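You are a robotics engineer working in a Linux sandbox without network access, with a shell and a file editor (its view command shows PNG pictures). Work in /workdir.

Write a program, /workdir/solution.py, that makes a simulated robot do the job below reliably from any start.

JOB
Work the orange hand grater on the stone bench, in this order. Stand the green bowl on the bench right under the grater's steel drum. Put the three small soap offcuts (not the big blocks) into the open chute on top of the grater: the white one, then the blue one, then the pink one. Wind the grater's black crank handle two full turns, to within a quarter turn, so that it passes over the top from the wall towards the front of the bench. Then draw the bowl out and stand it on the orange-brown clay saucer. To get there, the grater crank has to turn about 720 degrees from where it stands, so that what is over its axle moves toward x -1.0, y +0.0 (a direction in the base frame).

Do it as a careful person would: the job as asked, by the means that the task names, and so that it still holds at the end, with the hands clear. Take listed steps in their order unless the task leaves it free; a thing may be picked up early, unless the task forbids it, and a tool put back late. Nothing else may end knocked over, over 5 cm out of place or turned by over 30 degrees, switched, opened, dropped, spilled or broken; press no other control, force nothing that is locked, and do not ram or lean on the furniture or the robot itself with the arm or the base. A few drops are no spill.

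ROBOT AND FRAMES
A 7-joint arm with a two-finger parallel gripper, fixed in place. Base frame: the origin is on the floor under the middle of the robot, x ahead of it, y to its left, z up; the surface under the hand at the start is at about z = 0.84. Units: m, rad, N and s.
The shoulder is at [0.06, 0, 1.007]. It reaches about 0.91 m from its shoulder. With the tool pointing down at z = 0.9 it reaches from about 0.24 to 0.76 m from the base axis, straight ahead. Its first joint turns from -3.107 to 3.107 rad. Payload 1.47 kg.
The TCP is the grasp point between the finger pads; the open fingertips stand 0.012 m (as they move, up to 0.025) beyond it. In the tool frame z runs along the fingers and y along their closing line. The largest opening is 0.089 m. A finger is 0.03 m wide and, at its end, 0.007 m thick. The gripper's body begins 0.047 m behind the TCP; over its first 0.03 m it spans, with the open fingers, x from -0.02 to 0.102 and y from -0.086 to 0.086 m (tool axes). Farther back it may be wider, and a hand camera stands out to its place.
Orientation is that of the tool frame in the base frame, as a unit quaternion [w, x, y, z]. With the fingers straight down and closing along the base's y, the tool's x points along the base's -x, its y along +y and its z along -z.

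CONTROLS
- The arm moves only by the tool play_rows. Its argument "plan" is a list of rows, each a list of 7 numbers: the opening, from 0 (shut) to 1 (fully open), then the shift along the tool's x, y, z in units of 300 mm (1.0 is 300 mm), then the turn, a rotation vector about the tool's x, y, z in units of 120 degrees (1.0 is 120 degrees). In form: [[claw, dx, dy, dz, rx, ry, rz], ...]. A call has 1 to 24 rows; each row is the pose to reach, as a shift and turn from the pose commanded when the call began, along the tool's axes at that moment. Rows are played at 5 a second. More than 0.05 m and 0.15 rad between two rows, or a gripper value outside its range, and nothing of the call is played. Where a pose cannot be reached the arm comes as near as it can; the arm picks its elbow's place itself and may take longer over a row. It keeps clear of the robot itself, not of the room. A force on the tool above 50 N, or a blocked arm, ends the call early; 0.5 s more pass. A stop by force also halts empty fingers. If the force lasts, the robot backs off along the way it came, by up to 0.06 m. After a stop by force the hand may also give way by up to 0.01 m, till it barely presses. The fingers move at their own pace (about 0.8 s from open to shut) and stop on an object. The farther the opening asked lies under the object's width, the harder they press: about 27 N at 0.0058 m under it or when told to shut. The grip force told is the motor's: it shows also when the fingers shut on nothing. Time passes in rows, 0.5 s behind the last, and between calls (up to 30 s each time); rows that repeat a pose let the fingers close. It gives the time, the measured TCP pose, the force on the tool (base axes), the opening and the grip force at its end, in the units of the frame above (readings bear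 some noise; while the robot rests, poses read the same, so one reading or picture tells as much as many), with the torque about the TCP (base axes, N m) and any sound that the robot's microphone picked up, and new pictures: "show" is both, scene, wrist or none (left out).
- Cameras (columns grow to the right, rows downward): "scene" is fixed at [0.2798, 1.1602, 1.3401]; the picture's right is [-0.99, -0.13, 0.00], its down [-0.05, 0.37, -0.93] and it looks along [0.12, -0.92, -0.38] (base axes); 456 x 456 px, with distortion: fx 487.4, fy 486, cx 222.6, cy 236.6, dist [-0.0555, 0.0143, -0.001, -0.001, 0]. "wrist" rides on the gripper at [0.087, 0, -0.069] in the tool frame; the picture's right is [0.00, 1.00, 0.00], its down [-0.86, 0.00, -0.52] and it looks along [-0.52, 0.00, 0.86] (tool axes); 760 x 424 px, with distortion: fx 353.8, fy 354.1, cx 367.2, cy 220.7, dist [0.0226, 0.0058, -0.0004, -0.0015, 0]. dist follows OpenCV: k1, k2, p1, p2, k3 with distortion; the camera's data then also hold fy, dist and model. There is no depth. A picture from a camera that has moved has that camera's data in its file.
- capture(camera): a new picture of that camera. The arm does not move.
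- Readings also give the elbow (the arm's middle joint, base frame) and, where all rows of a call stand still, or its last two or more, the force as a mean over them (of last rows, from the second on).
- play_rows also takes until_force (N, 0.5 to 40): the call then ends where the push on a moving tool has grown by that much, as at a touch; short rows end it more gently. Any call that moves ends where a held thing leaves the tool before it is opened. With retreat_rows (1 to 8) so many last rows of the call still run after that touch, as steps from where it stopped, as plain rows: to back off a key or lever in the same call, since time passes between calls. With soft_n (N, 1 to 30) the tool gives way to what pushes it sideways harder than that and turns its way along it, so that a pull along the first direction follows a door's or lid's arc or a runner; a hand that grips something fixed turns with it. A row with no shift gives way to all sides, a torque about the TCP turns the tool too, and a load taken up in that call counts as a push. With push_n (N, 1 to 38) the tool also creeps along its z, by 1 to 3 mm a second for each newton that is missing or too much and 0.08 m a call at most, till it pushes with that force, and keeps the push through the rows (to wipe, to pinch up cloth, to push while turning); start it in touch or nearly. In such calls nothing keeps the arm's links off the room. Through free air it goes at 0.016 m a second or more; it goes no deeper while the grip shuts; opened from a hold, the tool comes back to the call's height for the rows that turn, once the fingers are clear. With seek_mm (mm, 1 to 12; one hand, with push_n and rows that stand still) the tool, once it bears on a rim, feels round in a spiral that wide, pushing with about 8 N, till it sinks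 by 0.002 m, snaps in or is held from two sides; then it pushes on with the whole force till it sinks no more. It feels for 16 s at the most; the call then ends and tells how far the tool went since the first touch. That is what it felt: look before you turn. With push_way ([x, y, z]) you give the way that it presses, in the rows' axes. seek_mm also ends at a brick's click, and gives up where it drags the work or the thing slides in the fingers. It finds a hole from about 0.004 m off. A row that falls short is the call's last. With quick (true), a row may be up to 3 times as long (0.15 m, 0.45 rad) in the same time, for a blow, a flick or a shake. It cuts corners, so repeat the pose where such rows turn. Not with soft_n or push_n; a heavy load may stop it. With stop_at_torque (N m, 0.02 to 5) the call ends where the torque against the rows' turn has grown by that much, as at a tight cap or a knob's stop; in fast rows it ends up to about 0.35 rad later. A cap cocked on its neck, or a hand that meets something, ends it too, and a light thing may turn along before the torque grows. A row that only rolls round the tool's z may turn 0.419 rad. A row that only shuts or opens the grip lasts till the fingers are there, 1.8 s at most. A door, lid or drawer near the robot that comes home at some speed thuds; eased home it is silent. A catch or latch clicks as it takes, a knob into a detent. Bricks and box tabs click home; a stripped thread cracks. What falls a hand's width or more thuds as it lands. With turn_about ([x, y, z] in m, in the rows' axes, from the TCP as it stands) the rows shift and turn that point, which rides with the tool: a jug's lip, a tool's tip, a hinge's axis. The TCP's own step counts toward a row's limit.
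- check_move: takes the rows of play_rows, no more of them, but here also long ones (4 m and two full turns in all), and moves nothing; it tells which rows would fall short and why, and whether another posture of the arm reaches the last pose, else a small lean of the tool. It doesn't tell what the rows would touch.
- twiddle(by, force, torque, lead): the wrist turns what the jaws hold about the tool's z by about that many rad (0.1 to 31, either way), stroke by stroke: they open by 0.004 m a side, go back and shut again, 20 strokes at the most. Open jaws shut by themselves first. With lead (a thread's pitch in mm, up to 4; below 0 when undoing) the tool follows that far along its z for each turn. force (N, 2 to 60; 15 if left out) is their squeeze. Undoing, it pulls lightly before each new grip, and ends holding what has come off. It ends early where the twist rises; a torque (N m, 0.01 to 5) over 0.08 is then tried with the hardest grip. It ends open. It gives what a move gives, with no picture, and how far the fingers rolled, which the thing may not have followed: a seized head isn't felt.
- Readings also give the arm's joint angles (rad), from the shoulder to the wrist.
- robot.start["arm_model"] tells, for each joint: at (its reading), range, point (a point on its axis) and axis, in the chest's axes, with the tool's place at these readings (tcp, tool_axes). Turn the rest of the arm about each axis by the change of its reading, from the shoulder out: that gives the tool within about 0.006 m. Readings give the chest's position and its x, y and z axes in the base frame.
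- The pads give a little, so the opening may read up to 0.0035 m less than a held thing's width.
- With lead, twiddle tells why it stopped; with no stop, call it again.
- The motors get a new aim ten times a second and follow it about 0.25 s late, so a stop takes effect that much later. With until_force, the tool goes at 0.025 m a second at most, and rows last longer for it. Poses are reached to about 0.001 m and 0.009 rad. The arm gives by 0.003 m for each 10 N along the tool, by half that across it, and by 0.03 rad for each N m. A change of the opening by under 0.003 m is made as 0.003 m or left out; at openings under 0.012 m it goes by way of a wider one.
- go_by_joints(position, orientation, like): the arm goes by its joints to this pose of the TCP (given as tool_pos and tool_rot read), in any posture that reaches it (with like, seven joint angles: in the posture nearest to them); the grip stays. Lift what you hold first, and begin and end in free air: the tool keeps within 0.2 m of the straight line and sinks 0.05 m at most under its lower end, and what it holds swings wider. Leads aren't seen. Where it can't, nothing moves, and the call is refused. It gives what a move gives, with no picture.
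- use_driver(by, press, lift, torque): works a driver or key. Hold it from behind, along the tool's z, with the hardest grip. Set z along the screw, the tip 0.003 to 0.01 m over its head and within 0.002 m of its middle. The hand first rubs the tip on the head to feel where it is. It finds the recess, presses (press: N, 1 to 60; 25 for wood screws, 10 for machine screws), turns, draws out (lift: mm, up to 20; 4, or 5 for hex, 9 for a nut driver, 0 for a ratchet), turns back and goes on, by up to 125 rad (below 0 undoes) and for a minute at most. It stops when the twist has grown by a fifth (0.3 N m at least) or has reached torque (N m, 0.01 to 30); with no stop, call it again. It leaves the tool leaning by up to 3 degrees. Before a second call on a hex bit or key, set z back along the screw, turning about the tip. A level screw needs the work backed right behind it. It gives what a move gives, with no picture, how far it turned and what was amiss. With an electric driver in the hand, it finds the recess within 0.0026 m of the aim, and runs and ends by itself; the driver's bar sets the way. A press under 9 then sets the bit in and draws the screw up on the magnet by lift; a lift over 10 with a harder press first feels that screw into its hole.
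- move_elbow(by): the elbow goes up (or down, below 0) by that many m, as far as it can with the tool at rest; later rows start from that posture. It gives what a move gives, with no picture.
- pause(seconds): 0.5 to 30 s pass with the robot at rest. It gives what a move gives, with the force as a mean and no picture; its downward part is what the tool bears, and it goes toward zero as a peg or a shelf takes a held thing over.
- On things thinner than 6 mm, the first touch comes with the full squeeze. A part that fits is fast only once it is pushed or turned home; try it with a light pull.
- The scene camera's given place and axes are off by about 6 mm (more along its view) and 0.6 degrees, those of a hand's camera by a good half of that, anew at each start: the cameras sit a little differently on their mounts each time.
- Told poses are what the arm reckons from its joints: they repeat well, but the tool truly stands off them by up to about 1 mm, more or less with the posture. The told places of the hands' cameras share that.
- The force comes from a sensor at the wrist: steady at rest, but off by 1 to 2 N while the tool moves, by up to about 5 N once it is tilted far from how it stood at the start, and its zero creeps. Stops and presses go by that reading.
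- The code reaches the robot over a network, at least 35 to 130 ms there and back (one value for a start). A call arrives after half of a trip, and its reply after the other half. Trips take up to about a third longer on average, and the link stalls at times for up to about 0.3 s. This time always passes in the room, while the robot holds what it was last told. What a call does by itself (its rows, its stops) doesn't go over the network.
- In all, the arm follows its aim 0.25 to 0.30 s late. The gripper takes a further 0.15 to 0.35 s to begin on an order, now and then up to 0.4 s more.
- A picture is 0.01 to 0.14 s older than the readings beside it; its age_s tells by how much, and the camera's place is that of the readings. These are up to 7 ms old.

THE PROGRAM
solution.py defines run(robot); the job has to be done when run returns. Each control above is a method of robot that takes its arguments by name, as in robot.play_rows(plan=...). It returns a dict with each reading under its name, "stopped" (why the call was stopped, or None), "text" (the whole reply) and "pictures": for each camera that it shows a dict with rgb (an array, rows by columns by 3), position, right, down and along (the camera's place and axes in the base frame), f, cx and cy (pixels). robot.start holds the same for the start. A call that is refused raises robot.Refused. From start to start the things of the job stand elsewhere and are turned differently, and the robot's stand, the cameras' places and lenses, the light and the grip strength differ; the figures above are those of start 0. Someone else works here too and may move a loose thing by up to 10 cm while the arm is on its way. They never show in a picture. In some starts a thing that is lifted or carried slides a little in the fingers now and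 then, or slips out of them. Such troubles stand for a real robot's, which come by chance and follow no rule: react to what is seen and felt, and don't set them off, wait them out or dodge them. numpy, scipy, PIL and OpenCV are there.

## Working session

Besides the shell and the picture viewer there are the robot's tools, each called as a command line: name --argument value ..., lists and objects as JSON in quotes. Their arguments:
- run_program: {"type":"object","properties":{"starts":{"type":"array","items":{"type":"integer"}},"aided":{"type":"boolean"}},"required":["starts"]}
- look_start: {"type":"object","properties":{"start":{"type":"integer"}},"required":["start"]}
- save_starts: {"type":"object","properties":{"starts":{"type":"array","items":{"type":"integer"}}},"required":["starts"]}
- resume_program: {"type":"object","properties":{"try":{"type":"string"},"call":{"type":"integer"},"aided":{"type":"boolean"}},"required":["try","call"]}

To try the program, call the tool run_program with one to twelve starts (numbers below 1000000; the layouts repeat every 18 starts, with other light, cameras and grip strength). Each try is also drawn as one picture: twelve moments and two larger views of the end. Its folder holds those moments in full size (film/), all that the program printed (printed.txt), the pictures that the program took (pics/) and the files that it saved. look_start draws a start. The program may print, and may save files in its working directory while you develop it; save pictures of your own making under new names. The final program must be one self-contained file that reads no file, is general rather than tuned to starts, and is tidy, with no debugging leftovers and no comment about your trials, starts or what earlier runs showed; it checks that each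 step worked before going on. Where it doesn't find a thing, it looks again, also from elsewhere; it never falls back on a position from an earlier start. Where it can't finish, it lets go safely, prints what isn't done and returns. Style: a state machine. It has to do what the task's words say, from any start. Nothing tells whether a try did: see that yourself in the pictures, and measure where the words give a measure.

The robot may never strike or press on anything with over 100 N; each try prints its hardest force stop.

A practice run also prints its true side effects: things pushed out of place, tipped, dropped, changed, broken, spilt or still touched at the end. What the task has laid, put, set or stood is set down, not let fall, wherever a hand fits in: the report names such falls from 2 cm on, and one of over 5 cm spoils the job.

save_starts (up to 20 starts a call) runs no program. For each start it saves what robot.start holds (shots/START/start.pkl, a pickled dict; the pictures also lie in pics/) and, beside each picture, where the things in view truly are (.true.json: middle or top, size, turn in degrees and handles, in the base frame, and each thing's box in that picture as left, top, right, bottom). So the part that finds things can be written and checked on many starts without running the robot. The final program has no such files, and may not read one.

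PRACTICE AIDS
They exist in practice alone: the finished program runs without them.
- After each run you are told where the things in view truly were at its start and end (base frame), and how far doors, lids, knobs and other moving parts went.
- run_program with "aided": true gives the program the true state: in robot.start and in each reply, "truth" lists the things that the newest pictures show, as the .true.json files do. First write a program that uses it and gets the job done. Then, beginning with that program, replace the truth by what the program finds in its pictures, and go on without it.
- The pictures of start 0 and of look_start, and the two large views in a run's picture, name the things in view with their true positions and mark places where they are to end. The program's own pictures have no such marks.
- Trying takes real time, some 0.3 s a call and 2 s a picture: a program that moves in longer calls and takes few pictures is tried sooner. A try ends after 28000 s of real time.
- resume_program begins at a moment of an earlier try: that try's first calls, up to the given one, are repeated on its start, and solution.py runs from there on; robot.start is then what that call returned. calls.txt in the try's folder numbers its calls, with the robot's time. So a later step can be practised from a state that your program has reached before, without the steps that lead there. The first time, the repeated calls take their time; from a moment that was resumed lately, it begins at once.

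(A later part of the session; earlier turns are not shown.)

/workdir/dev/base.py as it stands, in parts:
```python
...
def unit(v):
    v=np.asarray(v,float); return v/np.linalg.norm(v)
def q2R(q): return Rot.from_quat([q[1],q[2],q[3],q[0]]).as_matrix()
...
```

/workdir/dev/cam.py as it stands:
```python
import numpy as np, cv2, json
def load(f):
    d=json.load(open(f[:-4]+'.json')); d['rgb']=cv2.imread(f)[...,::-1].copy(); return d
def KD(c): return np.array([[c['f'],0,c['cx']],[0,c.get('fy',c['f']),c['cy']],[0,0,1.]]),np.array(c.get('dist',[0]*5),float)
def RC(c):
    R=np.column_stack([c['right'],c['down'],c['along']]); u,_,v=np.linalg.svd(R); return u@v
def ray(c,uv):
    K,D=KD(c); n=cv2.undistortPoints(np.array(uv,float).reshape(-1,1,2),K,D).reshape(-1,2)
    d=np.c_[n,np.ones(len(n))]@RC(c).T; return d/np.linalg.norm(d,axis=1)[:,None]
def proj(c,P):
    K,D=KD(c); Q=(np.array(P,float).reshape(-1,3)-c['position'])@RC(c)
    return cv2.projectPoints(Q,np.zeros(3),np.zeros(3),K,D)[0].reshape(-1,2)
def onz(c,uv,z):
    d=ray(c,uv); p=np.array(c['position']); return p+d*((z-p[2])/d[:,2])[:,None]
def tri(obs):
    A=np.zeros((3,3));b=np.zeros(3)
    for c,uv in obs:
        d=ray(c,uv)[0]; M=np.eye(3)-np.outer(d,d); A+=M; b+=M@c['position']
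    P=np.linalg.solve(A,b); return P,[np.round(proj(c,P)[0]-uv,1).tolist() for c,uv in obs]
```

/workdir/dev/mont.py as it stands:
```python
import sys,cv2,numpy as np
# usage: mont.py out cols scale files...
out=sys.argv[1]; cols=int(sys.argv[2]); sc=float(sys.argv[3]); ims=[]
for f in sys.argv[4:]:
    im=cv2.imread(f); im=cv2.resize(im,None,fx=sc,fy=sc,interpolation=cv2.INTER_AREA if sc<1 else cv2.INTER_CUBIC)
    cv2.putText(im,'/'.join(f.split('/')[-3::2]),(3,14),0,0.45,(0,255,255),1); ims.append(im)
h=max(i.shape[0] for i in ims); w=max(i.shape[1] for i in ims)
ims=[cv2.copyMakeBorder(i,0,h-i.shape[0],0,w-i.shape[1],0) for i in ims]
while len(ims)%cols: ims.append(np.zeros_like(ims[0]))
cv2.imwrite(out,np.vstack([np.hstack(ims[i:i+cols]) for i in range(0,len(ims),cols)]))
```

View /tmp/a.png

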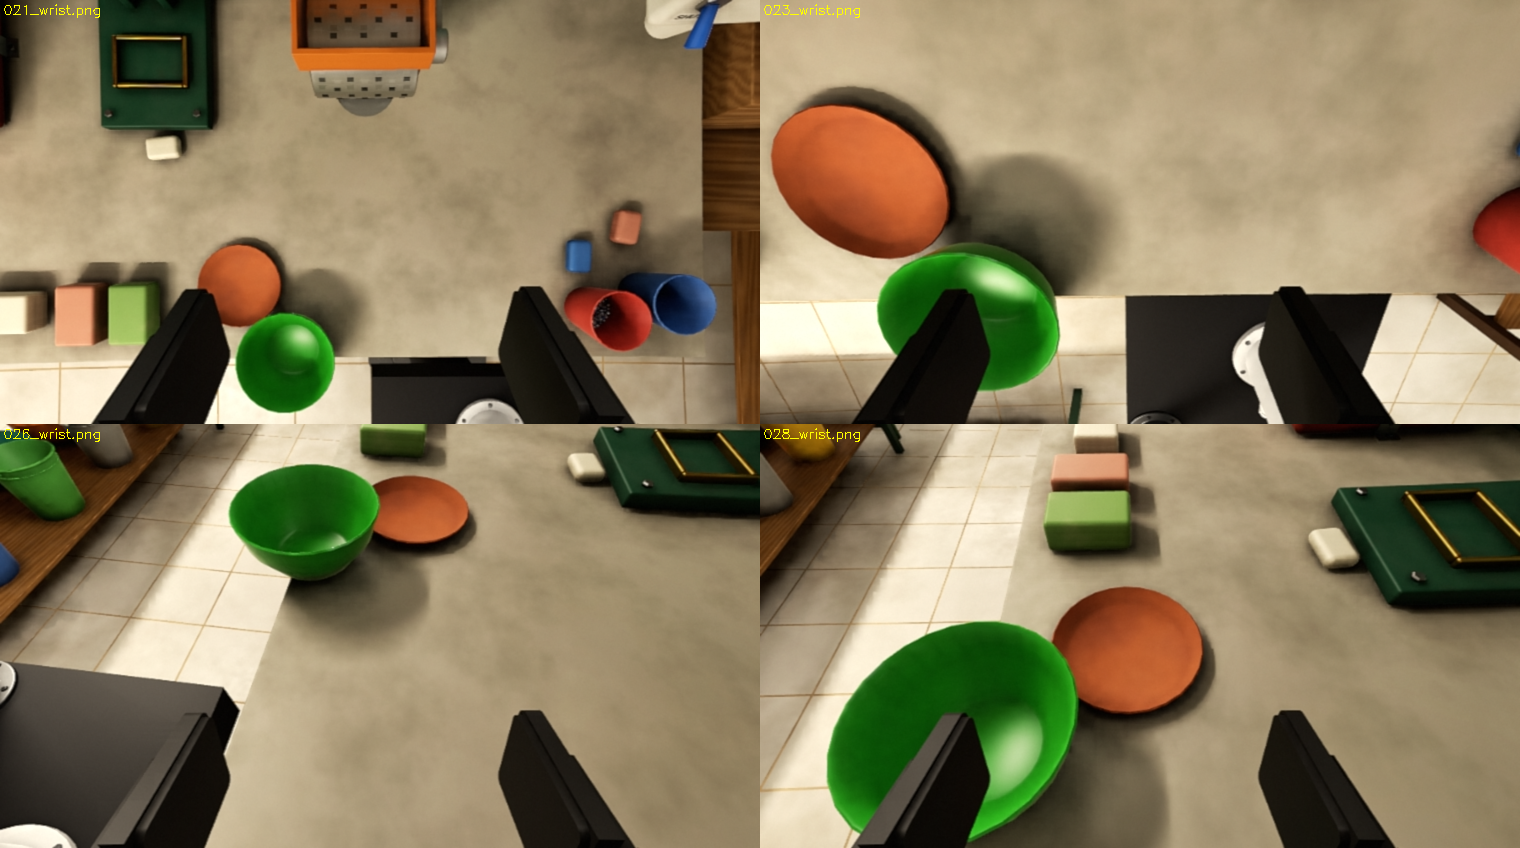

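View /tmp/b.png

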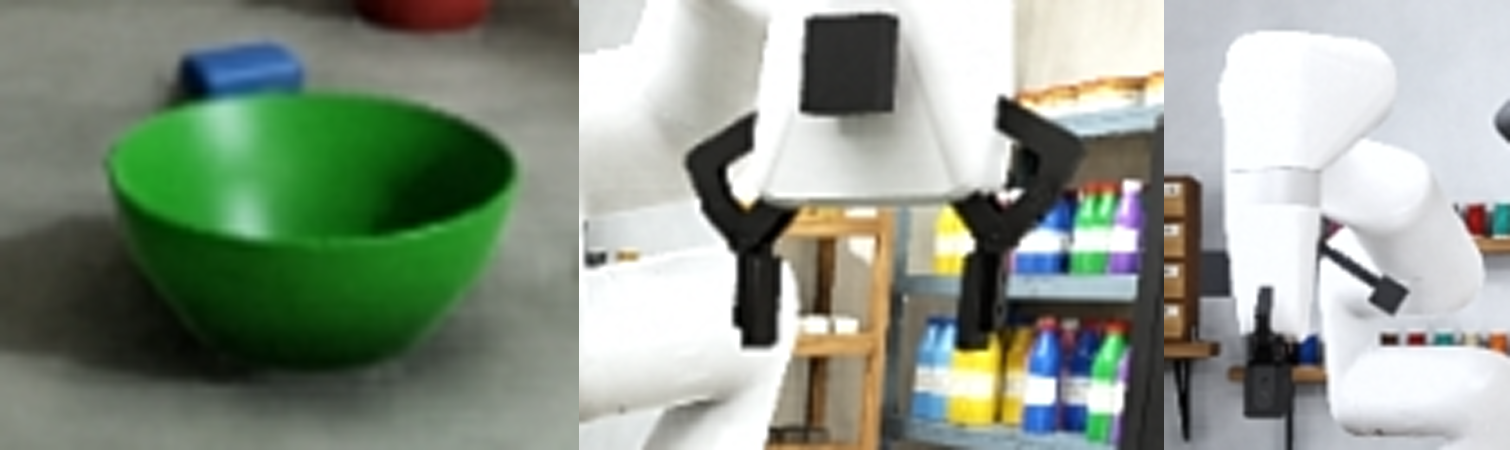

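```bash
cd /workdir; cat > /tmp/t.py <<'E'
import sys; sys.path.insert(0,'/workdir/dev')
from cam import *
from scipy.optimize import minimize
from scipy.ndimage import map_coordinates, distance_transform_edt as edt
np.set_printoptions(precision=4,suppress=True,linewidth=150)
def prof(f,c0):
    c=load(f); I=c['rgb'].astype(float)
    I=cv2.resize(I,None,fx=4,fy=4,interpolation=cv2.INTER_CUBIC)
    m=(I[...,1]>1.35*np.maximum(I[...,0],I[...,2])+2).astype(np.uint8)
    n,L=cv2.connectedComponents(m); uv=(proj(c,[*c0,0.875])[0]*4).astype(int); m=(L==L[uv[1],uv[0]]).astype(np.uint8)
    h=cv2.convexHull(cv2.findNonZero(m)); m[:]=0; cv2.fillPoly(m,[h],1)
    sd=edt(m)-edt(1-m)
    a=np.linspace(0,2*np.pi,90)
    def rmax(cx,cy,z):
        lo,hi=0,0.09
        for _ in range(14):
            r=(lo+hi)/2; uv=(proj(c,np.c_[cx+r*np.cos(a),cy+r*np.sin(a),z+0*a])+0.5)*4-0.5
            if map_coordinates(sd,uv[:,::-1].T,order=1).min()>0: lo=r
            else: hi=r
        return lo
    best=minimize(lambda x:-rmax(x[0],x[1],0.9)-0.1*rmax(x[0],x[1],0.87),c0,method='Nelder-Mead',options=dict(initial_simplex=np.array(c0)+np.array([[0,0],[.005,0],[0,.005]]))).x
    print(best,np.array([rmax(*best,z) for z in np.arange(0.84,0.906,0.005)]))
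prof('runs/002_start1/pics/026_wrist.png',(0.253,0.336))
prof('shots/7/pics/000_scene.png',(0.429,-0.146))
prof('shots/3/pics/000_scene.png',(0.441,0.101))
prof('shots/12/pics/000_scene.png',(0.362,0.157))
prof('shots/0/pics/000_wrist.png',(0.352,0.266))
E
python3 /tmp/t.py
```

```text
[0.2495 0.335 ] [0.0342 0.0394 0.0436 0.0472 0.0507 0.0539 0.0562 0.0584 0.0606 0.0628 0.0649 0.0672 0.0689 0.0605]
[ 0.4301 -0.1524] [0.032  0.0419 0.0463 0.0502 0.0537 0.0573 0.0604 0.0624 0.0635 0.0645 0.0658 0.0671 0.0682 0.0602]
[0.443  0.1121] [0.0326 0.0388 0.0443 0.0492 0.0545 0.058  0.0609 0.0633 0.0653 0.0675 0.0694 0.0707 0.0714 0.0644]
[0.3499 0.1599] [0.0346 0.04   0.0441 0.0479 0.0517 0.0555 0.0585 0.0606 0.0624 0.0641 0.0649 0.0659 0.0667 0.0619]
[0.3548 0.2614] [0.0422 0.0451 0.048  0.0509 0.0537 0.0567 0.0593 0.0614 0.0632 0.0652 0.067  0.0684 0.0693 0.0648]
```

```bash
cd /workdir; cat > dev/mot.py <<'E'
DOWN=np.diag([1.,-1.,-1.]); rad=np.radians
def orient(w): return Rot.from_euler('ZYX',[w[3],-w[4],w[5]]).as_matrix()@DOWN
def wrap(a): return (a+np.pi)%(2*np.pi)-np.pi
class Arm:
    def __init__(s,robot):
        s.robot=robot; s.r=robot.start; s.claw=1.0; s.w=None; s.sync(); s.log=[]
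    def meas(s):
        r=s.r; e=Rot.from_matrix(q2R(r['tool_rot'])@DOWN).as_euler('ZYX'); p=r['tool_pos']; q=r['joint angles']
        ref=np.arctan2(p[1],p[0]-0.06)-q[6] if s.w is None else s.w[3]
        return np.r_[p,ref+wrap(e[0]-ref),-e[1],e[2]]
    def sync(s): s.w=s.meas()
    def play(s,ws,claws=None,tag='',**kw):
        p0,R0=s.w[:3],orient(s.w); plan=[]
        for i,w in enumerate(ws):
            plan.append([s.claw if claws is None else claws[i],*(R0.T@(w[:3]-p0)/0.3),*(Rot.from_matrix(R0.T@orient(w)).as_rotvec()/rad(120))])
        s.r=r=s.robot.play_rows(plan=np.array(plan).tolist(),**kw); s.w=np.array(ws[-1]); m=s.meas()
        print(tag,'t',r['t'],'at',np.round(m[:3],4),np.round(np.degrees(m[3:]),1),'err',np.round((m-s.w)*1000,1),'F',r['ft_force'],r['torque'],'op',r['opening'],r['grasp_force'],'q',r['joint angles'],r['stopped'] or '',r.get('sound',''))
        if r['stopped']: print(r['text']); s.sync()
        return r
    def go(s,*ws,step=0.04,**kw):
        rows=[];a=s.w
        for b in ws:
            b=np.array(b,float); n=int(max(np.linalg.norm(b[:3]-a[:3])/step,np.abs(b[3:]-a[3:]).sum()/0.13))+1
            rows+=[a+(b-a)*k/n for k in range(1,n+1)]; a=b
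        for i in range(0,len(rows),20):
            r=s.play(rows[i:i+20],**kw)
            if r['stopped']: break
        return r
    def grip(s,width,**kw):
        s.claw=width/0.089; return s.play([s.w]*3,tag='grip',**kw)
E
cat > dev/ex2.py <<'E'
np.set_printoptions(suppress=True,linewidth=200)
def run(robot):
    A=Arm(robot); T=robot.start['truth']
    G=np.array([0.626,0.17]); 
    A.go([0.38,0.0,1.28,0,rad(31),0],show='wrist')
    L=rad(19)
    def rim(c,yaw,z):
        w=np.array([c[0],c[1],z,yaw,0,L]); d=orient(w)[:,2]; w[:2]-=unit(d[:2])*0.0675; w[:3]-=d*0.003; return w
    def back(w,d): w=np.array(w); w[:3]-=orient(w)[:,2]*d; return w
    def up(w,d): w=np.array(w); w[2]+=d; return w
    w=rim((0.352,0.266),rad(-10),0.901)
    A.claw=0.035/0.089
    A.go(up(back(w,0.05),0.06),back(w,0.05),show='wrist')
    A.go(w,step=0.015,until_force=8,show='wrist')
    A.grip(0,show='both')
    A.go(up(w,0.03),step=0.01,show='both')
    print(robot.pause(seconds=0.5)['text'])
    w=rim((0.596,0.17),rad(-90),0.901)
    A.go(up(rim((0.45,0.17),rad(-90),0.901),0.03),step=0.02,show='both')
    A.go(up(w,0.015),step=0.015,show='both')
    A.go(up(w,-0.005),step=0.004,until_force=4,show='wrist')
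    A.grip(0.03)
    A.go(back(w,0.05),up(rim((0.45,0.17),rad(-90),0.901),0.12),step=0.03,show='both')
    P=rad(20)
    for (x,y,yaw,h),dv in zip([(0.518,0.536,-3,0.016),(0.315,-0.026,40,0.019),(0.578,-0.052,-5,0.022)],(0.022,-0.022,0)):
        w=back([x,y,0.84+0.008,rad(yaw),P,0],0.024); A.claw=0.06/0.089
        A.go([0.42,y,1.05,rad(yaw),P,0],back(w,0.06),show='wrist')
        A.go(w,step=0.015,until_force=8)
        A.grip(0)
        A.go(up(back(w,0.03),0.03),[0.42,y,1.05,rad(yaw),P,0],show='wrist')
        w=back([G[0],G[1]+dv,1.089+0.008,0,P,0],0.024)
        A.go([0.45,G[1],1.19,0,P,0],up(w,0.06),show='wrist')
        A.go(up(w,-0.01),step=0.004,until_force=3,show='wrist')
        A.grip(0.040,show='wrist')
        A.go(up(A.w,0.06),step=0.02,show='both')
        print(A.r['truth'])
        A.go([0.45,G[1],1.19,0,P,0])
    def crank(a): 
        w=np.array([G[0]+0.08*np.cos(a),G[1]-0.122,1.04+0.08*np.sin(a),rad(-90),0,rad(45)]); return back(w,0.006)
    A.claw=0.06/0.089
    A.go(back(crank(0),0.22),back(crank(0),0.07),show='both')
    A.go(crank(0),step=0.015,until_force=8,show='wrist')
    A.grip(0,show='both')
    for k in range(8):
        A.play([crank(rad(90*k+10*i)) for i in range(1,10)],tag=f'crank{k}',show='both' if k%2 else 'wrist')
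        print([(t['name'],t.get('now'),t.get('centre')) for t in A.r['truth'] if t['name'] in('grater crank','soap offcut')])
        if A.r['stopped']: break
    A.grip(0.06)
    A.go(back(A.w,0.1),show='both')
    A.go([0.42,0.17,1.1,0,rad(50),0],show='wrist')
E
cat dev/base.py dev/mot.py dev/ex2.py > solution.py; python3 - <<'E'
import sys; sys.path.insert(0,'/workdir')
from solution import *
print(orient([0,0,0,rad(-90),0,rad(19)])); print(orient([0,0,0,0,rad(31),0]))
E
```

```text
[[ 0.         -0.94551858  0.32556815]
 [-1.         -0.          0.        ]
 [-0.         -0.32556815 -0.94551858]]
[[ 0.8571673   0.          0.51503807]
 [ 0.         -1.          0.        ]
 [ 0.51503807  0.         -0.8571673 ]]
```

run_program --starts '[0]' --aided true

```text
start 0: the program ran to its end; ended at 139 s after 52 calls; force stops 0; side effects: none; picture: runs/003_start0/film.png
truly, at the start (base frame, m): grating bowl middle [0.352, 0.266, 0.87], turned -150.0 degrees; grater bowl spot top [0.596, 0.17, 0.84], turned 90.0 degrees; soap offcut middle [0.518, 0.536, 0.848], turned 177.0 degrees; soap offcut middle [0.315, -0.026, 0.849], turned -140.0 degrees; soap offcut middle [0.578, -0.052, 0.851], turned -5.0 degrees; grater crank middle [0.63, 0.162, 1.04], turned to -0.0 degrees (shut 0.0, open 360.0); drip dish middle [0.363, 0.538, 0.847], turned 167.0 degrees; doser gate lever middle [0.609, -0.115, 1.092], turned to -0.0 degrees (shut 0.0, open 60.0); doser lever middle [0.693, -0.232, 1.203], turned to -0.0 degrees (shut 0.0, open 46.0); powder pot middle [0.316, -0.14, 0.88], turned 90.0 degrees
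truly, at the end (base frame, m): grating bowl middle [0.6, 0.172, 0.87], turned 131.0 degrees; grater bowl spot top [0.596, 0.17, 0.84], turned 90.0 degrees; soap offcut middle [0.62, 0.179, 1.116], turned 0.0 degrees; grater crank middle [0.627, 0.162, 1.036], turned to 287.4 degrees (shut 0.0, open 360.0); drip dish middle [0.363, 0.538, 0.847], turned 167.0 degrees; doser gate lever middle [0.609, -0.115, 1.092], turned to -0.0 degrees (shut 0.0, open 60.0); right soap bench drawer middle [0.419, 0.29, 0.725], slid to 0.0 (shut 0.0, open 0.321); powder pot middle [0.316, -0.14, 0.88], turned 90.0 degrees
truly, parts that move: grater crank turns from 0 (shut) to 360 (open) degrees: -0 at the start, -0.1 to 288 on the way, 287.4 at the end; doser gate lever turns from 0 (shut) to 60 (open) degrees: -0 at the start, -0 to -0 on the way, -0 at the end; doser lever turns from 0 (shut) to 46 (open) degrees: -0 at the start, -0 to -0 on the way, -0 at the end; right soap bench drawer slides from 0 (shut) to 321 (open) mm: 0 at the start, 0 to 0 on the way, 0 at the end; soap press lever turns from 0 (shut) to 82 (open) degrees: -0 at the start, -0 to -0 on the way, -0 at the end; melter valve turns from 0 (shut) to 90 (open) degrees: 0 at the start, 0 to 0 on the way, 0 at the end
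, 0.148, 1.096]), ('soap offcut', None, [0.614, 0.175, 1.116]), ('grater crank', 78.4, [0.627, 0.162, 1.044])]
crank1 t 123.2 at [0.5406 0.0502 1.0485] [-89.8  -0.   45.4] err [-1.2  2.2  4.3  3.2 -0.2  6.4] F [-8.6, 2.3, 5.0] [-0.03, 0.22, -0.08] op 0.0269 27.0 q [-0.492, -0.506, 0.648, 2.553, 0.618, 0.25, 1.243]  
[('soap offcut', None, [0.615, 0.177, 1.115]), ('grater crank', 178.3, [0.622, 0.162, 1.04])]
crank2 t 125.9 at [0.6164 0.0505 0.9549] [-90.1  -0.2  44.7] err [-5.4  2.5 -9.3 -1.5 -3.7 -5. ] F [-4.2, 2.6, -16.3] [0.24, -0.23, -0.11] op 0.0275 25.6 q [-1.691, -0.099, 1.812, 2.452, 0.12, -0.108, 1.607]  
[('soap offcut', None, [0.614, 0.179, 1.115]), ('grater crank', 257.0, [0.625, 0.162, 1.036])]
crank3 t 128.5 at [0.6548 0.0493 0.9606] [-88.8   0.8  40.4] err [-47.    1.3 -83.6  20.6  13.6 -80.7] F [6.1, 0.0, -15.0] [0.22, 0.02, 0.1] op 0.0262 26.9 q [-2.229, -0.166, 2.339, 2.253, 0.26, 0.073, 1.454] stopped in row 9: the arm was blocked (hand on something outside); the commanded pose is now the measured one 
t: 128.5
tool_pos: [0.6548, 0.0493, 0.9606]
tool_rot: [-0.242, 0.672, -0.655, 0.246]
ft_force: [6.1, 0.0, -15.0]
torque: [0.22, 0.02, 0.1]
opening: 0.0262
grasp_force: 26.9
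joint angles: [-2.229, -0.166, 2.339, 2.253, 0.26, 0.073, 1.454]
elbow: [0.142, 0.044, 1.29]
joints allow a turn about the tool's z of: [2.269, -4.887]
chest position: [0.0005, 0.0, 1.0071]
chest axes: [[1.0, -0.0001, -0.0005], [0.0001, 1.0, -0.0001], [0.0005, 0.0001, 1.0]]
stops so far: 1
stopped in row 9: the arm was blocked (hand on something outside); the commanded pose is now the measured one
[('soap offcut', None, [0.619, 0.179, 1.116]), ('grater crank', 288.0, [0.627, 0.162, 1.036])]
grip t 130.9 at [0.6539 0.0493 0.9612] [-88.8   0.7  40.3] err [-0.9  0.   0.6  0.5 -1.3 -1.3] F [0.2, 0.1, 1.0] [-0.02, 0.16, 0.03] op 0.0602 0.0 q [-2.224, -0.166, 2.334, 2.253, 0.262, 0.077, 1.454]  
 t 132.5 at [0.5918 0.0492 1.037 ] [-88.9   1.1  39.9] err [ 1.8  0.2  0.2 -1.9  5.2 -9. ] F [0.0, 0.3, 0.8] [-0.05, 0.13, 0.0] op 0.0602 0.0 q [-2.028, 0.363, 2.164, 2.309, -0.857, 0.452, 2.278]  
 t 137.2 at [0.4498 0.1505 1.0897] [-14.5  41.8   6.4] err [ 1.5  0.7  0.2  5.   0.  -5.2] F [0.4, 0.3, 1.6] [-0.02, 0.24, 0.0] op 0.0602 0.1 q [-1.904, 0.764, 2.63, 2.468, -1.063, 1.058, 1.389]  
 t 138.6 at [0.4218 0.1704 1.1013] [ 0.5 49.8 -0.5] err [ 1.8  0.4  1.3  8.2 -3.5 -8.2] F [0.4, 0.2, 2.1] [-0.02, 0.32, 0.02] op 0.0602 0.1 q [-1.894, 0.869, 2.723, 2.574, -1.175, 1.049, 1.332]
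```

```bash
cd /workdir; grep -E " t [0-9]" runs/003_start0/printed.txt | sed 's/  */ /g' | cut -c1-260 | head -48; grep -o "'soap offcut', 'centre': [^}]*tilt': [0-9.]*" runs/003_start0/printed.txt; ls runs/003_start0/pics/*.png | xargs -n1 basename | tr '\n' ' '
```

```text
 t 4.6 at [ 0.3564 -0.0321 1.2877] [-55.8 21.5 -0.1] err [ 0.1 -0.2 -0.1 1.3 1.3 -3.3] F [0.1, -0.2, 0.8] [0.07, 0.06, 0.01] op 0.089 0.0 q [-0.096, -0.536, 0.148, 1.662, -0.246, 1.805, 0.932] 
 t 7.0 at [0.3799 0.0004 1.2803] [ 0. 30.9 0. ] err [-0.1 0.4 0.3 0. -2.6 0. ] F [0.1, -0.5, -0.1] [0.07, 0.05, 0.05] op 0.089 0.0 q [0.258, -0.764, -0.108, 1.951, -0.157, 1.417, 0.14] 
 t 9.9 at [0.3373 0.1832 0.9515] [-10. 0.2 19. ] err [ 0. 0.7 0.4 -0.5 3.2 -0.7] F [-0.2, -0.1, -0.3] [0.04, -0.01, 0.0] op 0.0349 0.0 q [0.414, -0.621, 0.021, 2.705, 0.363, 0.894, 0.401] 
 t 12.5 at [0.3404 0.1984 0.9041] [-10. 0.2 18.8] err [ 0.3 -0.2 0.3 -0.6 3.4 -2.7] F [-0.2, 0.1, 0.5] [-0.03, -0.01, 0.0] op 0.0349 0.1 q [0.459, -0.496, 0.044, 2.765, 0.433, 0.705, 0.365] 
grip t 14.6 at [0.3403 0.1993 0.9039] [-10. 0.2 18.8] err [ 0.2 0.7 0.1 -0.6 3.4 -2.7] F [-0.2, 0.2, -0.2] [-0.03, 0.0, 0.0] op 0.0064 26.5 q [0.459, -0.494, 0.047, 2.765, 0.433, 0.703, 0.368] 
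 t 16.1 at [0.3401 0.1988 0.9349] [-10.1 0.2 18.8] err [-0. 0.2 1.1 -2.5 3.1 -2.7] F [-0.3, 0.4, -0.9] [-0.06, -0.02, -0.02] op 0.0064 26.2 q [0.436, -0.557, 0.051, 2.714, 0.394, 0.813, 0.41] 
 t 20.0 at [0.3819 0.17 0.934 ] [-89.9 -0.1 18.9] err [ 0.4 0. 0.2 1.9 -2.6 -2. ] F [0.2, 0.4, 0.6] [-0.05, 0.13, -0.02] op 0.0064 26.1 q [-0.061, -0.634, 0.634, 2.714, 0.312, 0.688, 1.88] 
 t 22.6 at [0.5283 0.1698 0.9201] [-89.9 -0.1 19.1] err [ 0.8 -0.2 1.3 1.6 -1.2 2.2] F [0.0, -0.1, 0.3] [0.02, 0.08, 0.01] op 0.0064 26.5 q [-0.445, -0.045, 0.82, 2.33, -0.168, 0.538, 2.079] 
 t 24.8 at [0.5282 0.1704 0.902 ] [-89.9 -0.1 19.1] err [ 0.7 0.4 3.2 1.6 -1.2 2.2] F [-0.3, 0.0, 0.8] [0.01, 0.04, 0.01] op 0.0064 26.7 q [-0.447, 0.005, 0.822, 2.347, -0.258, 0.492, 2.152] stopped in row 6: the force on the tool changed by as much as was ask
grip t 26.4 at [0.5282 0.1704 0.9019] [-89.9 -0.1 19.1] err [ 0. 0. -0.1 0. 0. 0. ] F [0.0, 0.1, 0.5] [0.0, 0.05, 0.01] op 0.0301 0.0 q [-0.449, 0.005, 0.822, 2.347, -0.257, 0.492, 2.15] 
 t 28.6 at [0.3807 0.1705 1.024 ] [-89.8 -0.1 19.2] err [-0.8 0.5 0.2 3.3 -2.3 3.8] F [-0.3, 0.2, 0.3] [-0.02, -0.01, 0.01] op 0.0301 0.1 q [-0.106, -0.754, 0.562, 2.52, 0.305, 0.986, 1.822] 
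 t 33.2 at [0.4717 0.5383 0.9584] [-3. 19.9 0.1] err [-0.3 1.2 0.7 -0.6 -1.4 1.2] F [-0.3, 0.2, 0.6] [0.0, 0.0, 0.0] op 0.0602 0.0 q [0.482, 0.775, 0.866, 1.246, -0.927, 1.309, 1.447] 
 t 34.9 at [0.4891 0.5374 0.9276] [-3.1 19.9 -0. ] err [-0.2 -0.1 0.7 -2.4 -1.3 -0.5] F [0.0, 0.0, 0.7] [0.01, 0.05, 0.01] op 0.0602 0.0 q [0.482, 0.824, 0.831, 1.244, -0.949, 1.255, 1.445] 
 t 38.7 at [0.5097 0.5358 0.8706] [-3.1 19.9 -0. ] err [-0.1 -0.6 0. -2.4 -1.3 -0.5] F [0.5, -0.1, 0.4] [0.03, 0.11, 0.02] op 0.0602 0.1 q [0.475, 0.922, 0.799, 1.244, -1.018, 1.173, 1.466] 
grip t 40.6 at [0.5097 0.536 0.8705] [-3.1 19.9 -0. ] err [-0.1 -0.4 -0.1 -2.4 -1.3 -0.5] F [0.4, 0.0, 0.7] [0.02, 0.13, 0.01] op 0.0339 26.4 q [0.475, 0.922, 0.799, 1.243, -1.018, 1.175, 1.464] 
 t 43.2 at [0.4202 0.5365 1.0497] [-3.1 19.9 -0. ] err [ 0.2 0.5 -0.3 -2.4 -1.3 -0.5] F [0.6, 0.0, 0.6] [0.01, 0.14, 0.0] op 0.0339 26.7 q [0.527, 0.644, 0.92, 1.183, -0.843, 1.484, 1.433] 
 t 47.7 at [0.6172 0.1922 1.1795] [ 0.3 19.8 -0.2] err [-0.6 0.2 -0.1 4.6 -3.3 -2.8] F [0.0, 0.4, 0.4] [-0.05, 0.06, -0.02] op 0.0339 26.1 q [-0.213, 0.222, 0.717, 1.318, -0.307, 1.347, 0.489] 
 t 51.2 at [0.6173 0.1923 1.1316] [ 0.1 19.8 -0.1] err [-0.5 0.3 22. 2.5 -3.3 -2.5] F [0.0, 0.0, 1.6] [0.01, 0.11, 0.01] op 0.0339 26.5 q [-0.244, 0.173, 0.702, 1.508, -0.274, 1.192, 0.49] stopped in row 15: the force on the tool changed by as much as was aske
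grip t 52.9 at [0.6173 0.1923 1.1317] [ 0.1 19.8 -0.1] err [0. 0. 0.1 0. 0. 0. ] F [-0.1, 0.2, 1.2] [-0.01, 0.07, 0.0] op 0.04 0.0 q [-0.244, 0.173, 0.702, 1.508, -0.274, 1.192, 0.49] 
 t 54.3 at [0.6169 0.1921 1.1916] [ 0.1 19.8 -0.1] err [-0.4 -0.2 0. 0. 0. 0. ] F [0.4, 0.2, 0.4] [-0.02, 0.09, 0.01] op 0.04 0.0 q [-0.182, 0.237, 0.698, 1.26, -0.314, 1.391, 0.485] 
 t 56.1 at [0.4493 0.1699 1.1896] [-0.1 20.1 0. ] err [-0.7 -0.1 -0.4 -2.1 2.6 0.4] F [0.0, 0.3, 0.8] [-0.02, 0.08, -0.01] op 0.04 0.0 q [-0.23, -0.464, 0.52, 1.887, 0.131, 1.323, 0.274] 
 t 59.2 at [ 0.2932 -0.0428 0.9252] [39.8 20.1 -0.2] err [ 0.2 1.7 -1.7 -3.3 2.5 -3.3] F [0.5, 0.2, 1.3] [-0.06, 0.15, 0.02] op 0.0602 0.1 q [-0.241, -1.087, -0.222, 2.998, 0.126, 1.044, -1.11] 
 t 62.2 at [ 0.3088 -0.0293 0.8695] [39.8 20. -0.2] err [ 0.1 2. -1.1 -3.4 0.6 -2.6] F [0.0, 0.0, -0.2] [0.02, 0.01, 0.02] op 0.0602 0.2 q [-0.157, -0.913, -0.222, 3.101, 0.171, 0.756, -1.119] 
grip t 64.1 at [ 0.3087 -0.0294 0.8696] [39.8 20.1 -0.2] err [-0. 1.9 -1. -3.3 2.5 -3.3] F [-0.2, 0.1, -0.3] [-0.02, -0.03, 0.01] op 0.0339 26.5 q [-0.159, -0.915, -0.222, 3.101, 0.171, 0.757, -1.119] 
 t 66.2 at [ 0.4202 -0.0251 1.0494] [39.7 20. -0.1] err [ 0.2 0.9 -0.6 -5.4 0.7 -2.3] F [0.3, 0.4, -0.1] [-0.06, 0.08, -0.02] op 0.0339 27.3 q [-0.073, -0.599, -0.12, 2.423, 0.222, 1.094, -0.955] 
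 t 70.0 at [0.6172 0.1478 1.1805] [-0. 20.1 0.2] err [-0.6 -0.2 0.9 -0.7 2.6 4.2] F [-0.2, 0.0, 0.3] [0.0, 0.04, 0.0] op 0.0339 26.6 q [-0.248, 0.133, 0.607, 1.407, -0.195, 1.295, 0.365] 
 t 74.2 at [0.6176 0.1477 1.1197] [-0. 20. 0.2] err [-0.2 -0.3 10.1 -0.7 0.6 4.2] F [-0.1, -0.4, 1.4] [0.04, 0.09, 0.02] op 0.0339 26.5 q [-0.264, 0.086, 0.588, 1.632, -0.168, 1.107, 0.365] stopped in row 18: the force on the tool changed by as much as was ask
grip t 76.3 at [0.6173 0.1501 1.1193] [ 0.1 20.1 0.3] err [-0.3 2.4 -0.4 1.7 2. 1.7] F [0.8, 3.0, 0.7] [-0.01, 0.12, 0.02] op 0.039 0.0 q [-0.262, 0.086, 0.59, 1.632, -0.168, 1.105, 0.365] 
 t 78.5 at [0.6176 0.1477 1.1785] [-0. 20.2 0.2] err [ 0. 0. -1.2 -0. 2.3 0. ] F [0.4, -0.1, 0.7] [0.03, 0.11, 0.02] op 0.04 0.1 q [-0.234, 0.131, 0.59, 1.414, -0.192, 1.286, 0.363] 
 t 81.0 at [0.4508 0.1707 1.1888] [-0.3 20. 0.2] err [ 0.8 0.7 -1.2 -4.6 0.6 2.8] F [0.2, 0.0, 0.6] [0.01, 0.08, 0.02] op 0.04 0.1 q [-0.188, -0.449, 0.494, 1.885, 0.112, 1.319, 0.293] 
 t 84.8 at [ 0.5497 -0.0495 0.9268] [-4.9 20.1 -0.2] err [ 0.3 -0. -0.1 2.5 1.1 -3.3] F [-0.2, 0.4, 0.9] [-0.05, 0.04, -0.01] op 0.0602 0.2 q [-0.281, -0.08, 0.18, 2.381, 0.031, 0.49, -0.038] 
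 t 88.0 at [ 0.5701 -0.0513 0.8699] [-4.9 20.1 -0.2] err [ 0.3 -0. -0.7 2.5 1.1 -3.3] F [0.5, 0.0, 1.1] [0.02, 0.15, 0.01] op 0.0602 0.0 q [-0.276, 0.101, 0.173, 2.363, -0.044, 0.33, 0.019] 
grip t 90.4 at [ 0.5699 -0.0513 0.8701] [-4.9 20. -0.2] err [ 0.1 -0. -0.5 2.5 -0.9 -3.4] F [0.2, 0.4, 0.6] [-0.06, 0.11, -0.01] op 0.0339 26.3 q [-0.276, 0.099, 0.173, 2.363, -0.044, 0.332, 0.019] 
 t 93.2 at [ 0.4201 -0.052 1.0495] [-5. 19.9 -0.2] err [ 0.1 0. -0.5 0.5 -0.9 -3. ] F [0.6, 0.1, 0.2] [-0.01, 0.13, 0.0] op 0.0339 26.7 q [-0.279, -0.681, 0.099, 2.506, 0.115, 0.969, -0.152] 
 t 97.1 at [0.6179 0.1697 1.1795] [-0.3 20. -0.2] err [ 0.1 -0.3 -0.1 -5.5 0.6 -3.1] F [0.2, 0.5, -0.3] [-0.06, 0.07, -0.02] op 0.0339 26.2 q [-0.199, 0.175, 0.627, 1.361, -0.25, 1.321, 0.433] 
 t 100.3 at [0.6179 0.1694 1.137 ] [-0.3 20. -0.2] err [ 0.1 -0.6 27.4 -5.5 0.6 -3.1] F [-0.1, 0.3, 1.3] [-0.08, 0.05, 0.0] op 0.0339 25.9 q [-0.218, 0.133, 0.611, 1.531, -0.223, 1.185, 0.433] stopped in row 13: the force on the tool changed by as much as was 
grip t 102.0 at [0.6179 0.1695 1.1371] [-0.3 20. -0.2] err [0. 0.1 0.1 0. 0. 0. ] F [-0.2, 0.4, 1.0] [-0.05, 0.04, 0.0] op 0.04 0.0 q [-0.218, 0.133, 0.611, 1.529, -0.223, 1.185, 0.433] 
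 t 103.5 at [0.6176 0.1701 1.1966] [-0.3 19.9 -0.2] err [-0.3 0.7 -0.4 -0. -2. -0. ] F [0.4, -0.1, 0.0] [0.0, 0.08, 0.01] op 0.04 0.1 q [-0.168, 0.199, 0.614, 1.281, -0.262, 1.381, 0.433] 
 t 105.9 at [0.4507 0.1702 1.1892] [ 0.3 20.1 -0.2] err [ 0.7 0.2 -0.8 4.6 2.6 -2.8] F [0.1, -0.1, 0.5] [0.02, 0.06, 0.01] op 0.04 0.0 q [-0.176, -0.447, 0.485, 1.885, 0.101, 1.319, 0.29] 
 t 110.6 at [0.5429 0.054 1.1984] [-85.3 0.8 42.8] err [ 1.3 0.2 -0.9 7.8 -2.5 -1.2] F [0.6, 0.1, 1.9] [-0.04, 0.32, 0.02] op 0.0602 0.1 q [-0.524, -0.553, 0.494, 2.147, 0.428, 0.764, 1.29] 
 t 113.0 at [0.6534 0.0491 1.0931] [-89.6 -0. 45.1] err [ 1.1 1.1 -0.6 6.3 -0.4 1.4] F [0.0, 0.2, 1.4] [-0.03, 0.19, 0.01] op 0.0602 0.1 q [-0.798, -0.131, 0.871, 2.135, 0.096, 0.307, 1.595] 
 t 116.5 at [0.7026 0.0498 1.044 ] [-89.8 -0.1 45.1] err [ 0.8 1.8 -0.2 3.7 -1.5 1.4] F [0.9, 0.3, 1.3] [-0.05, 0.26, 0.02] op 0.0602 0.1 q [-0.778, 0.202, 0.866, 1.998, -0.641, 0.265, 2.136] 
grip t 118.3 at [0.7026 0.0497 1.044 ] [-89.8 -0.1 45.1] err [ 0.8 1.7 -0.2 3.7 -1.5 1.4] F [0.7, -0.1, 1.0] [0.02, 0.15, 0.0] op 0.0262 27.1 q [-0.778, 0.202, 0.866, 1.998, -0.639, 0.265, 2.136] 
crank0 t 120.8 at [0.626 0.05 1.1342] [-89.5 0. 47. ] err [ 4.2 2. 10. 8.9 0.8 35.5] F [8.7, 0.4, 8.3] [-0.06, -0.26, 0.18] op 0.0272 27.0 q [-0.756, -0.307, 0.801, 2.155, 0.365, 0.396, 1.401] 
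crank1 t 123.2 at [0.5406 0.0502 1.0485] [-89.8 -0. 45.4] err [-1.2 2.2 4.3 3.2 -0.2 6.4] F [-8.6, 2.3, 5.0] [-0.03, 0.22, -0.08] op 0.0269 27.0 q [-0.492, -0.506, 0.648, 2.553, 0.618, 0.25, 1.243] 
crank2 t 125.9 at [0.6164 0.0505 0.9549] [-90.1 -0.2 44.7] err [-5.4 2.5 -9.3 -1.5 -3.7 -5. ] F [-4.2, 2.6, -16.3] [0.24, -0.23, -0.11] op 0.0275 25.6 q [-1.691, -0.099, 1.812, 2.452, 0.12, -0.108, 1.607] 
crank3 t 128.5 at [0.6548 0.0493 0.9606] [-88.8 0.8 40.4] err [-47. 1.3 -83.6 20.6 13.6 -80.7] F [6.1, 0.0, -15.0] [0.22, 0.02, 0.1] op 0.0262 26.9 q [-2.229, -0.166, 2.339, 2.253, 0.26, 0.073, 1.454] stopped in row 9: the arm was blocked (hand on something ou
grip t 130.9 at [0.6539 0.0493 0.9612] [-88.8 0.7 40.3] err [-0.9 0. 0.6 0.5 -1.3 -1.3] F [0.2, 0.1, 1.0] [-0.02, 0.16, 0.03] op 0.0602 0.0 q [-2.224, -0.166, 2.334, 2.253, 0.262, 0.077, 1.454] 
'soap offcut', 'centre': [0.624, 0.194, 1.096], 'size': [0.05, 0.034, 0.016], 'yaw': 180.0, 'tilt': 9
'soap offcut', 'centre': [0.315, -0.026, 0.849], 'size': [0.05, 0.034, 0.019], 'yaw': -140.0, 'tilt': 0
'soap offcut', 'centre': [0.578, -0.052, 0.851], 'size': [0.05, 0.034, 0.022], 'yaw': -5.0, 'tilt': 0
'soap offcut', 'centre': [0.624, 0.196, 1.096], 'size': [0.05, 0.034, 0.016], 'yaw': -180.0, 'tilt': 9
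'soap offcut', 'centre': [0.622, 0.149, 1.097], 'size': [0.05, 0.034, 0.019], 'yaw': -180.0, 'tilt': 9
'soap offcut', 'centre': [0.578, -0.052, 0.851], 'size': [0.05, 0.034, 0.022], 'yaw': -5.0, 'tilt': 0
'soap offcut', 'centre': [0.624, 0.196, 1.096], 'size': [0.05, 0.034, 0.016], 'yaw': 180.0, 'tilt': 9
'soap offcut', 'centre': [0.621, 0.149, 1.097], 'size': [0.05, 0.034, 0.019], 'yaw': -179.0, 'tilt': 9
'soap offcut', 'centre': [0.62, 0.172, 1.117], 'size': [0.05, 0.034, 0.022], 'yaw': 0.0, 'tilt': 12
000_scene.png 000_wrist.png 001_wrist.png 002_wrist.png 004_wrist.png 005_wrist.png 007_scene.png 007_wrist.png 008_scene.png 008_wrist.png 010_scene.png 010_wrist.png 011_scene.png 011_wrist.png 012_wrist.png 014_scene.png 014_wrist.png 015_wrist.png 016_wrist.png 021_wrist.png 022_wrist.png 024_wrist.png 025_wrist.png 027_scene.png 027_wrist.png 029_wrist.png 033_wrist.png 034_wrist.png 036_wrist.png 037_wrist.png 039_scene.png 039_wrist.png 041_wrist.png 046_wrist.png 047_wrist.png 049_wrist.png 050_wrist.png 051_scene.png 051_wrist.png 053_scene.png 053_wrist.png 054_scene.png 054_wrist.png 055_wrist.png 056_scene.png 056_wrist.png 057_wrist.png 058_scene.png 058_wrist.png 059_wrist.png 060_scene.png 060_wrist.png 062_scene.png 062_wrist.png 063_wrist.png 064_wrist.png 
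```

View /workdir/runs/003_start0/film.png

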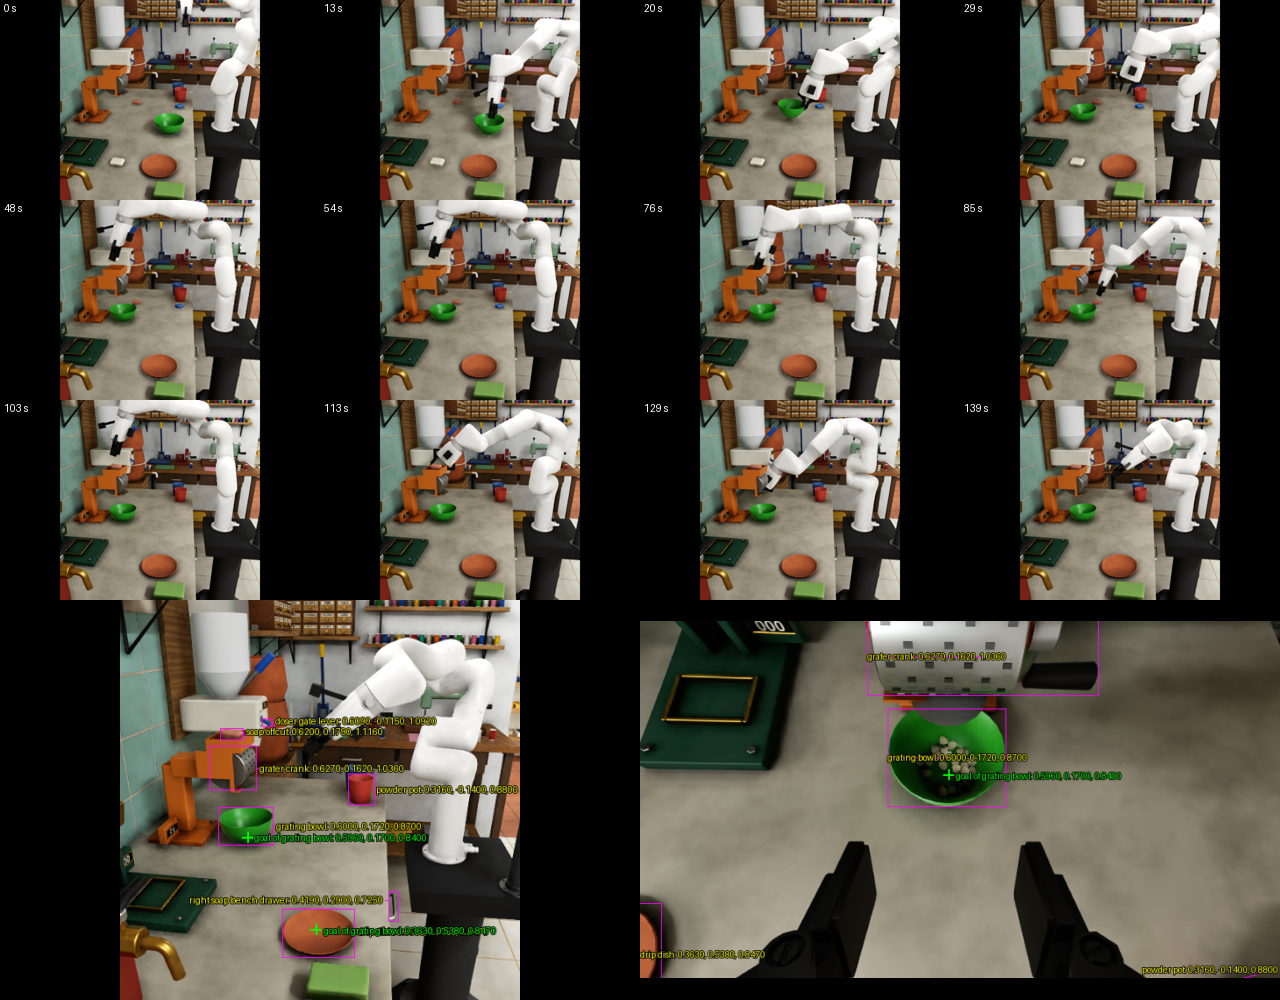

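```bash
cd /workdir/runs/003_start0/pics; python3 /workdir/dev/mont.py /tmp/a.png 3 0.66 007_wrist.png 011_wrist.png 021_wrist.png 022_wrist.png 024_wrist.png 027_wrist.png 036_wrist.png 039_wrist.png 049_wrist.png 051_wrist.png 054_wrist.png 056_wrist.png 057_wrist.png 058_wrist.png 059_wrist.png 060_wrist.png 062_wrist.png 063_wrist.png; grep "^\[(" ../printed.txt
```

```text
[('soap offcut', None, [0.615, 0.148, 1.096]), ('soap offcut', None, [0.614, 0.175, 1.116]), ('grater crank', 78.4, [0.627, 0.162, 1.044])]
[('soap offcut', None, [0.615, 0.177, 1.115]), ('grater crank', 178.3, [0.622, 0.162, 1.04])]
[('soap offcut', None, [0.614, 0.179, 1.115]), ('grater crank', 257.0, [0.625, 0.162, 1.036])]
[('soap offcut', None, [0.619, 0.179, 1.116]), ('grater crank', 288.0, [0.627, 0.162, 1.036])]
```

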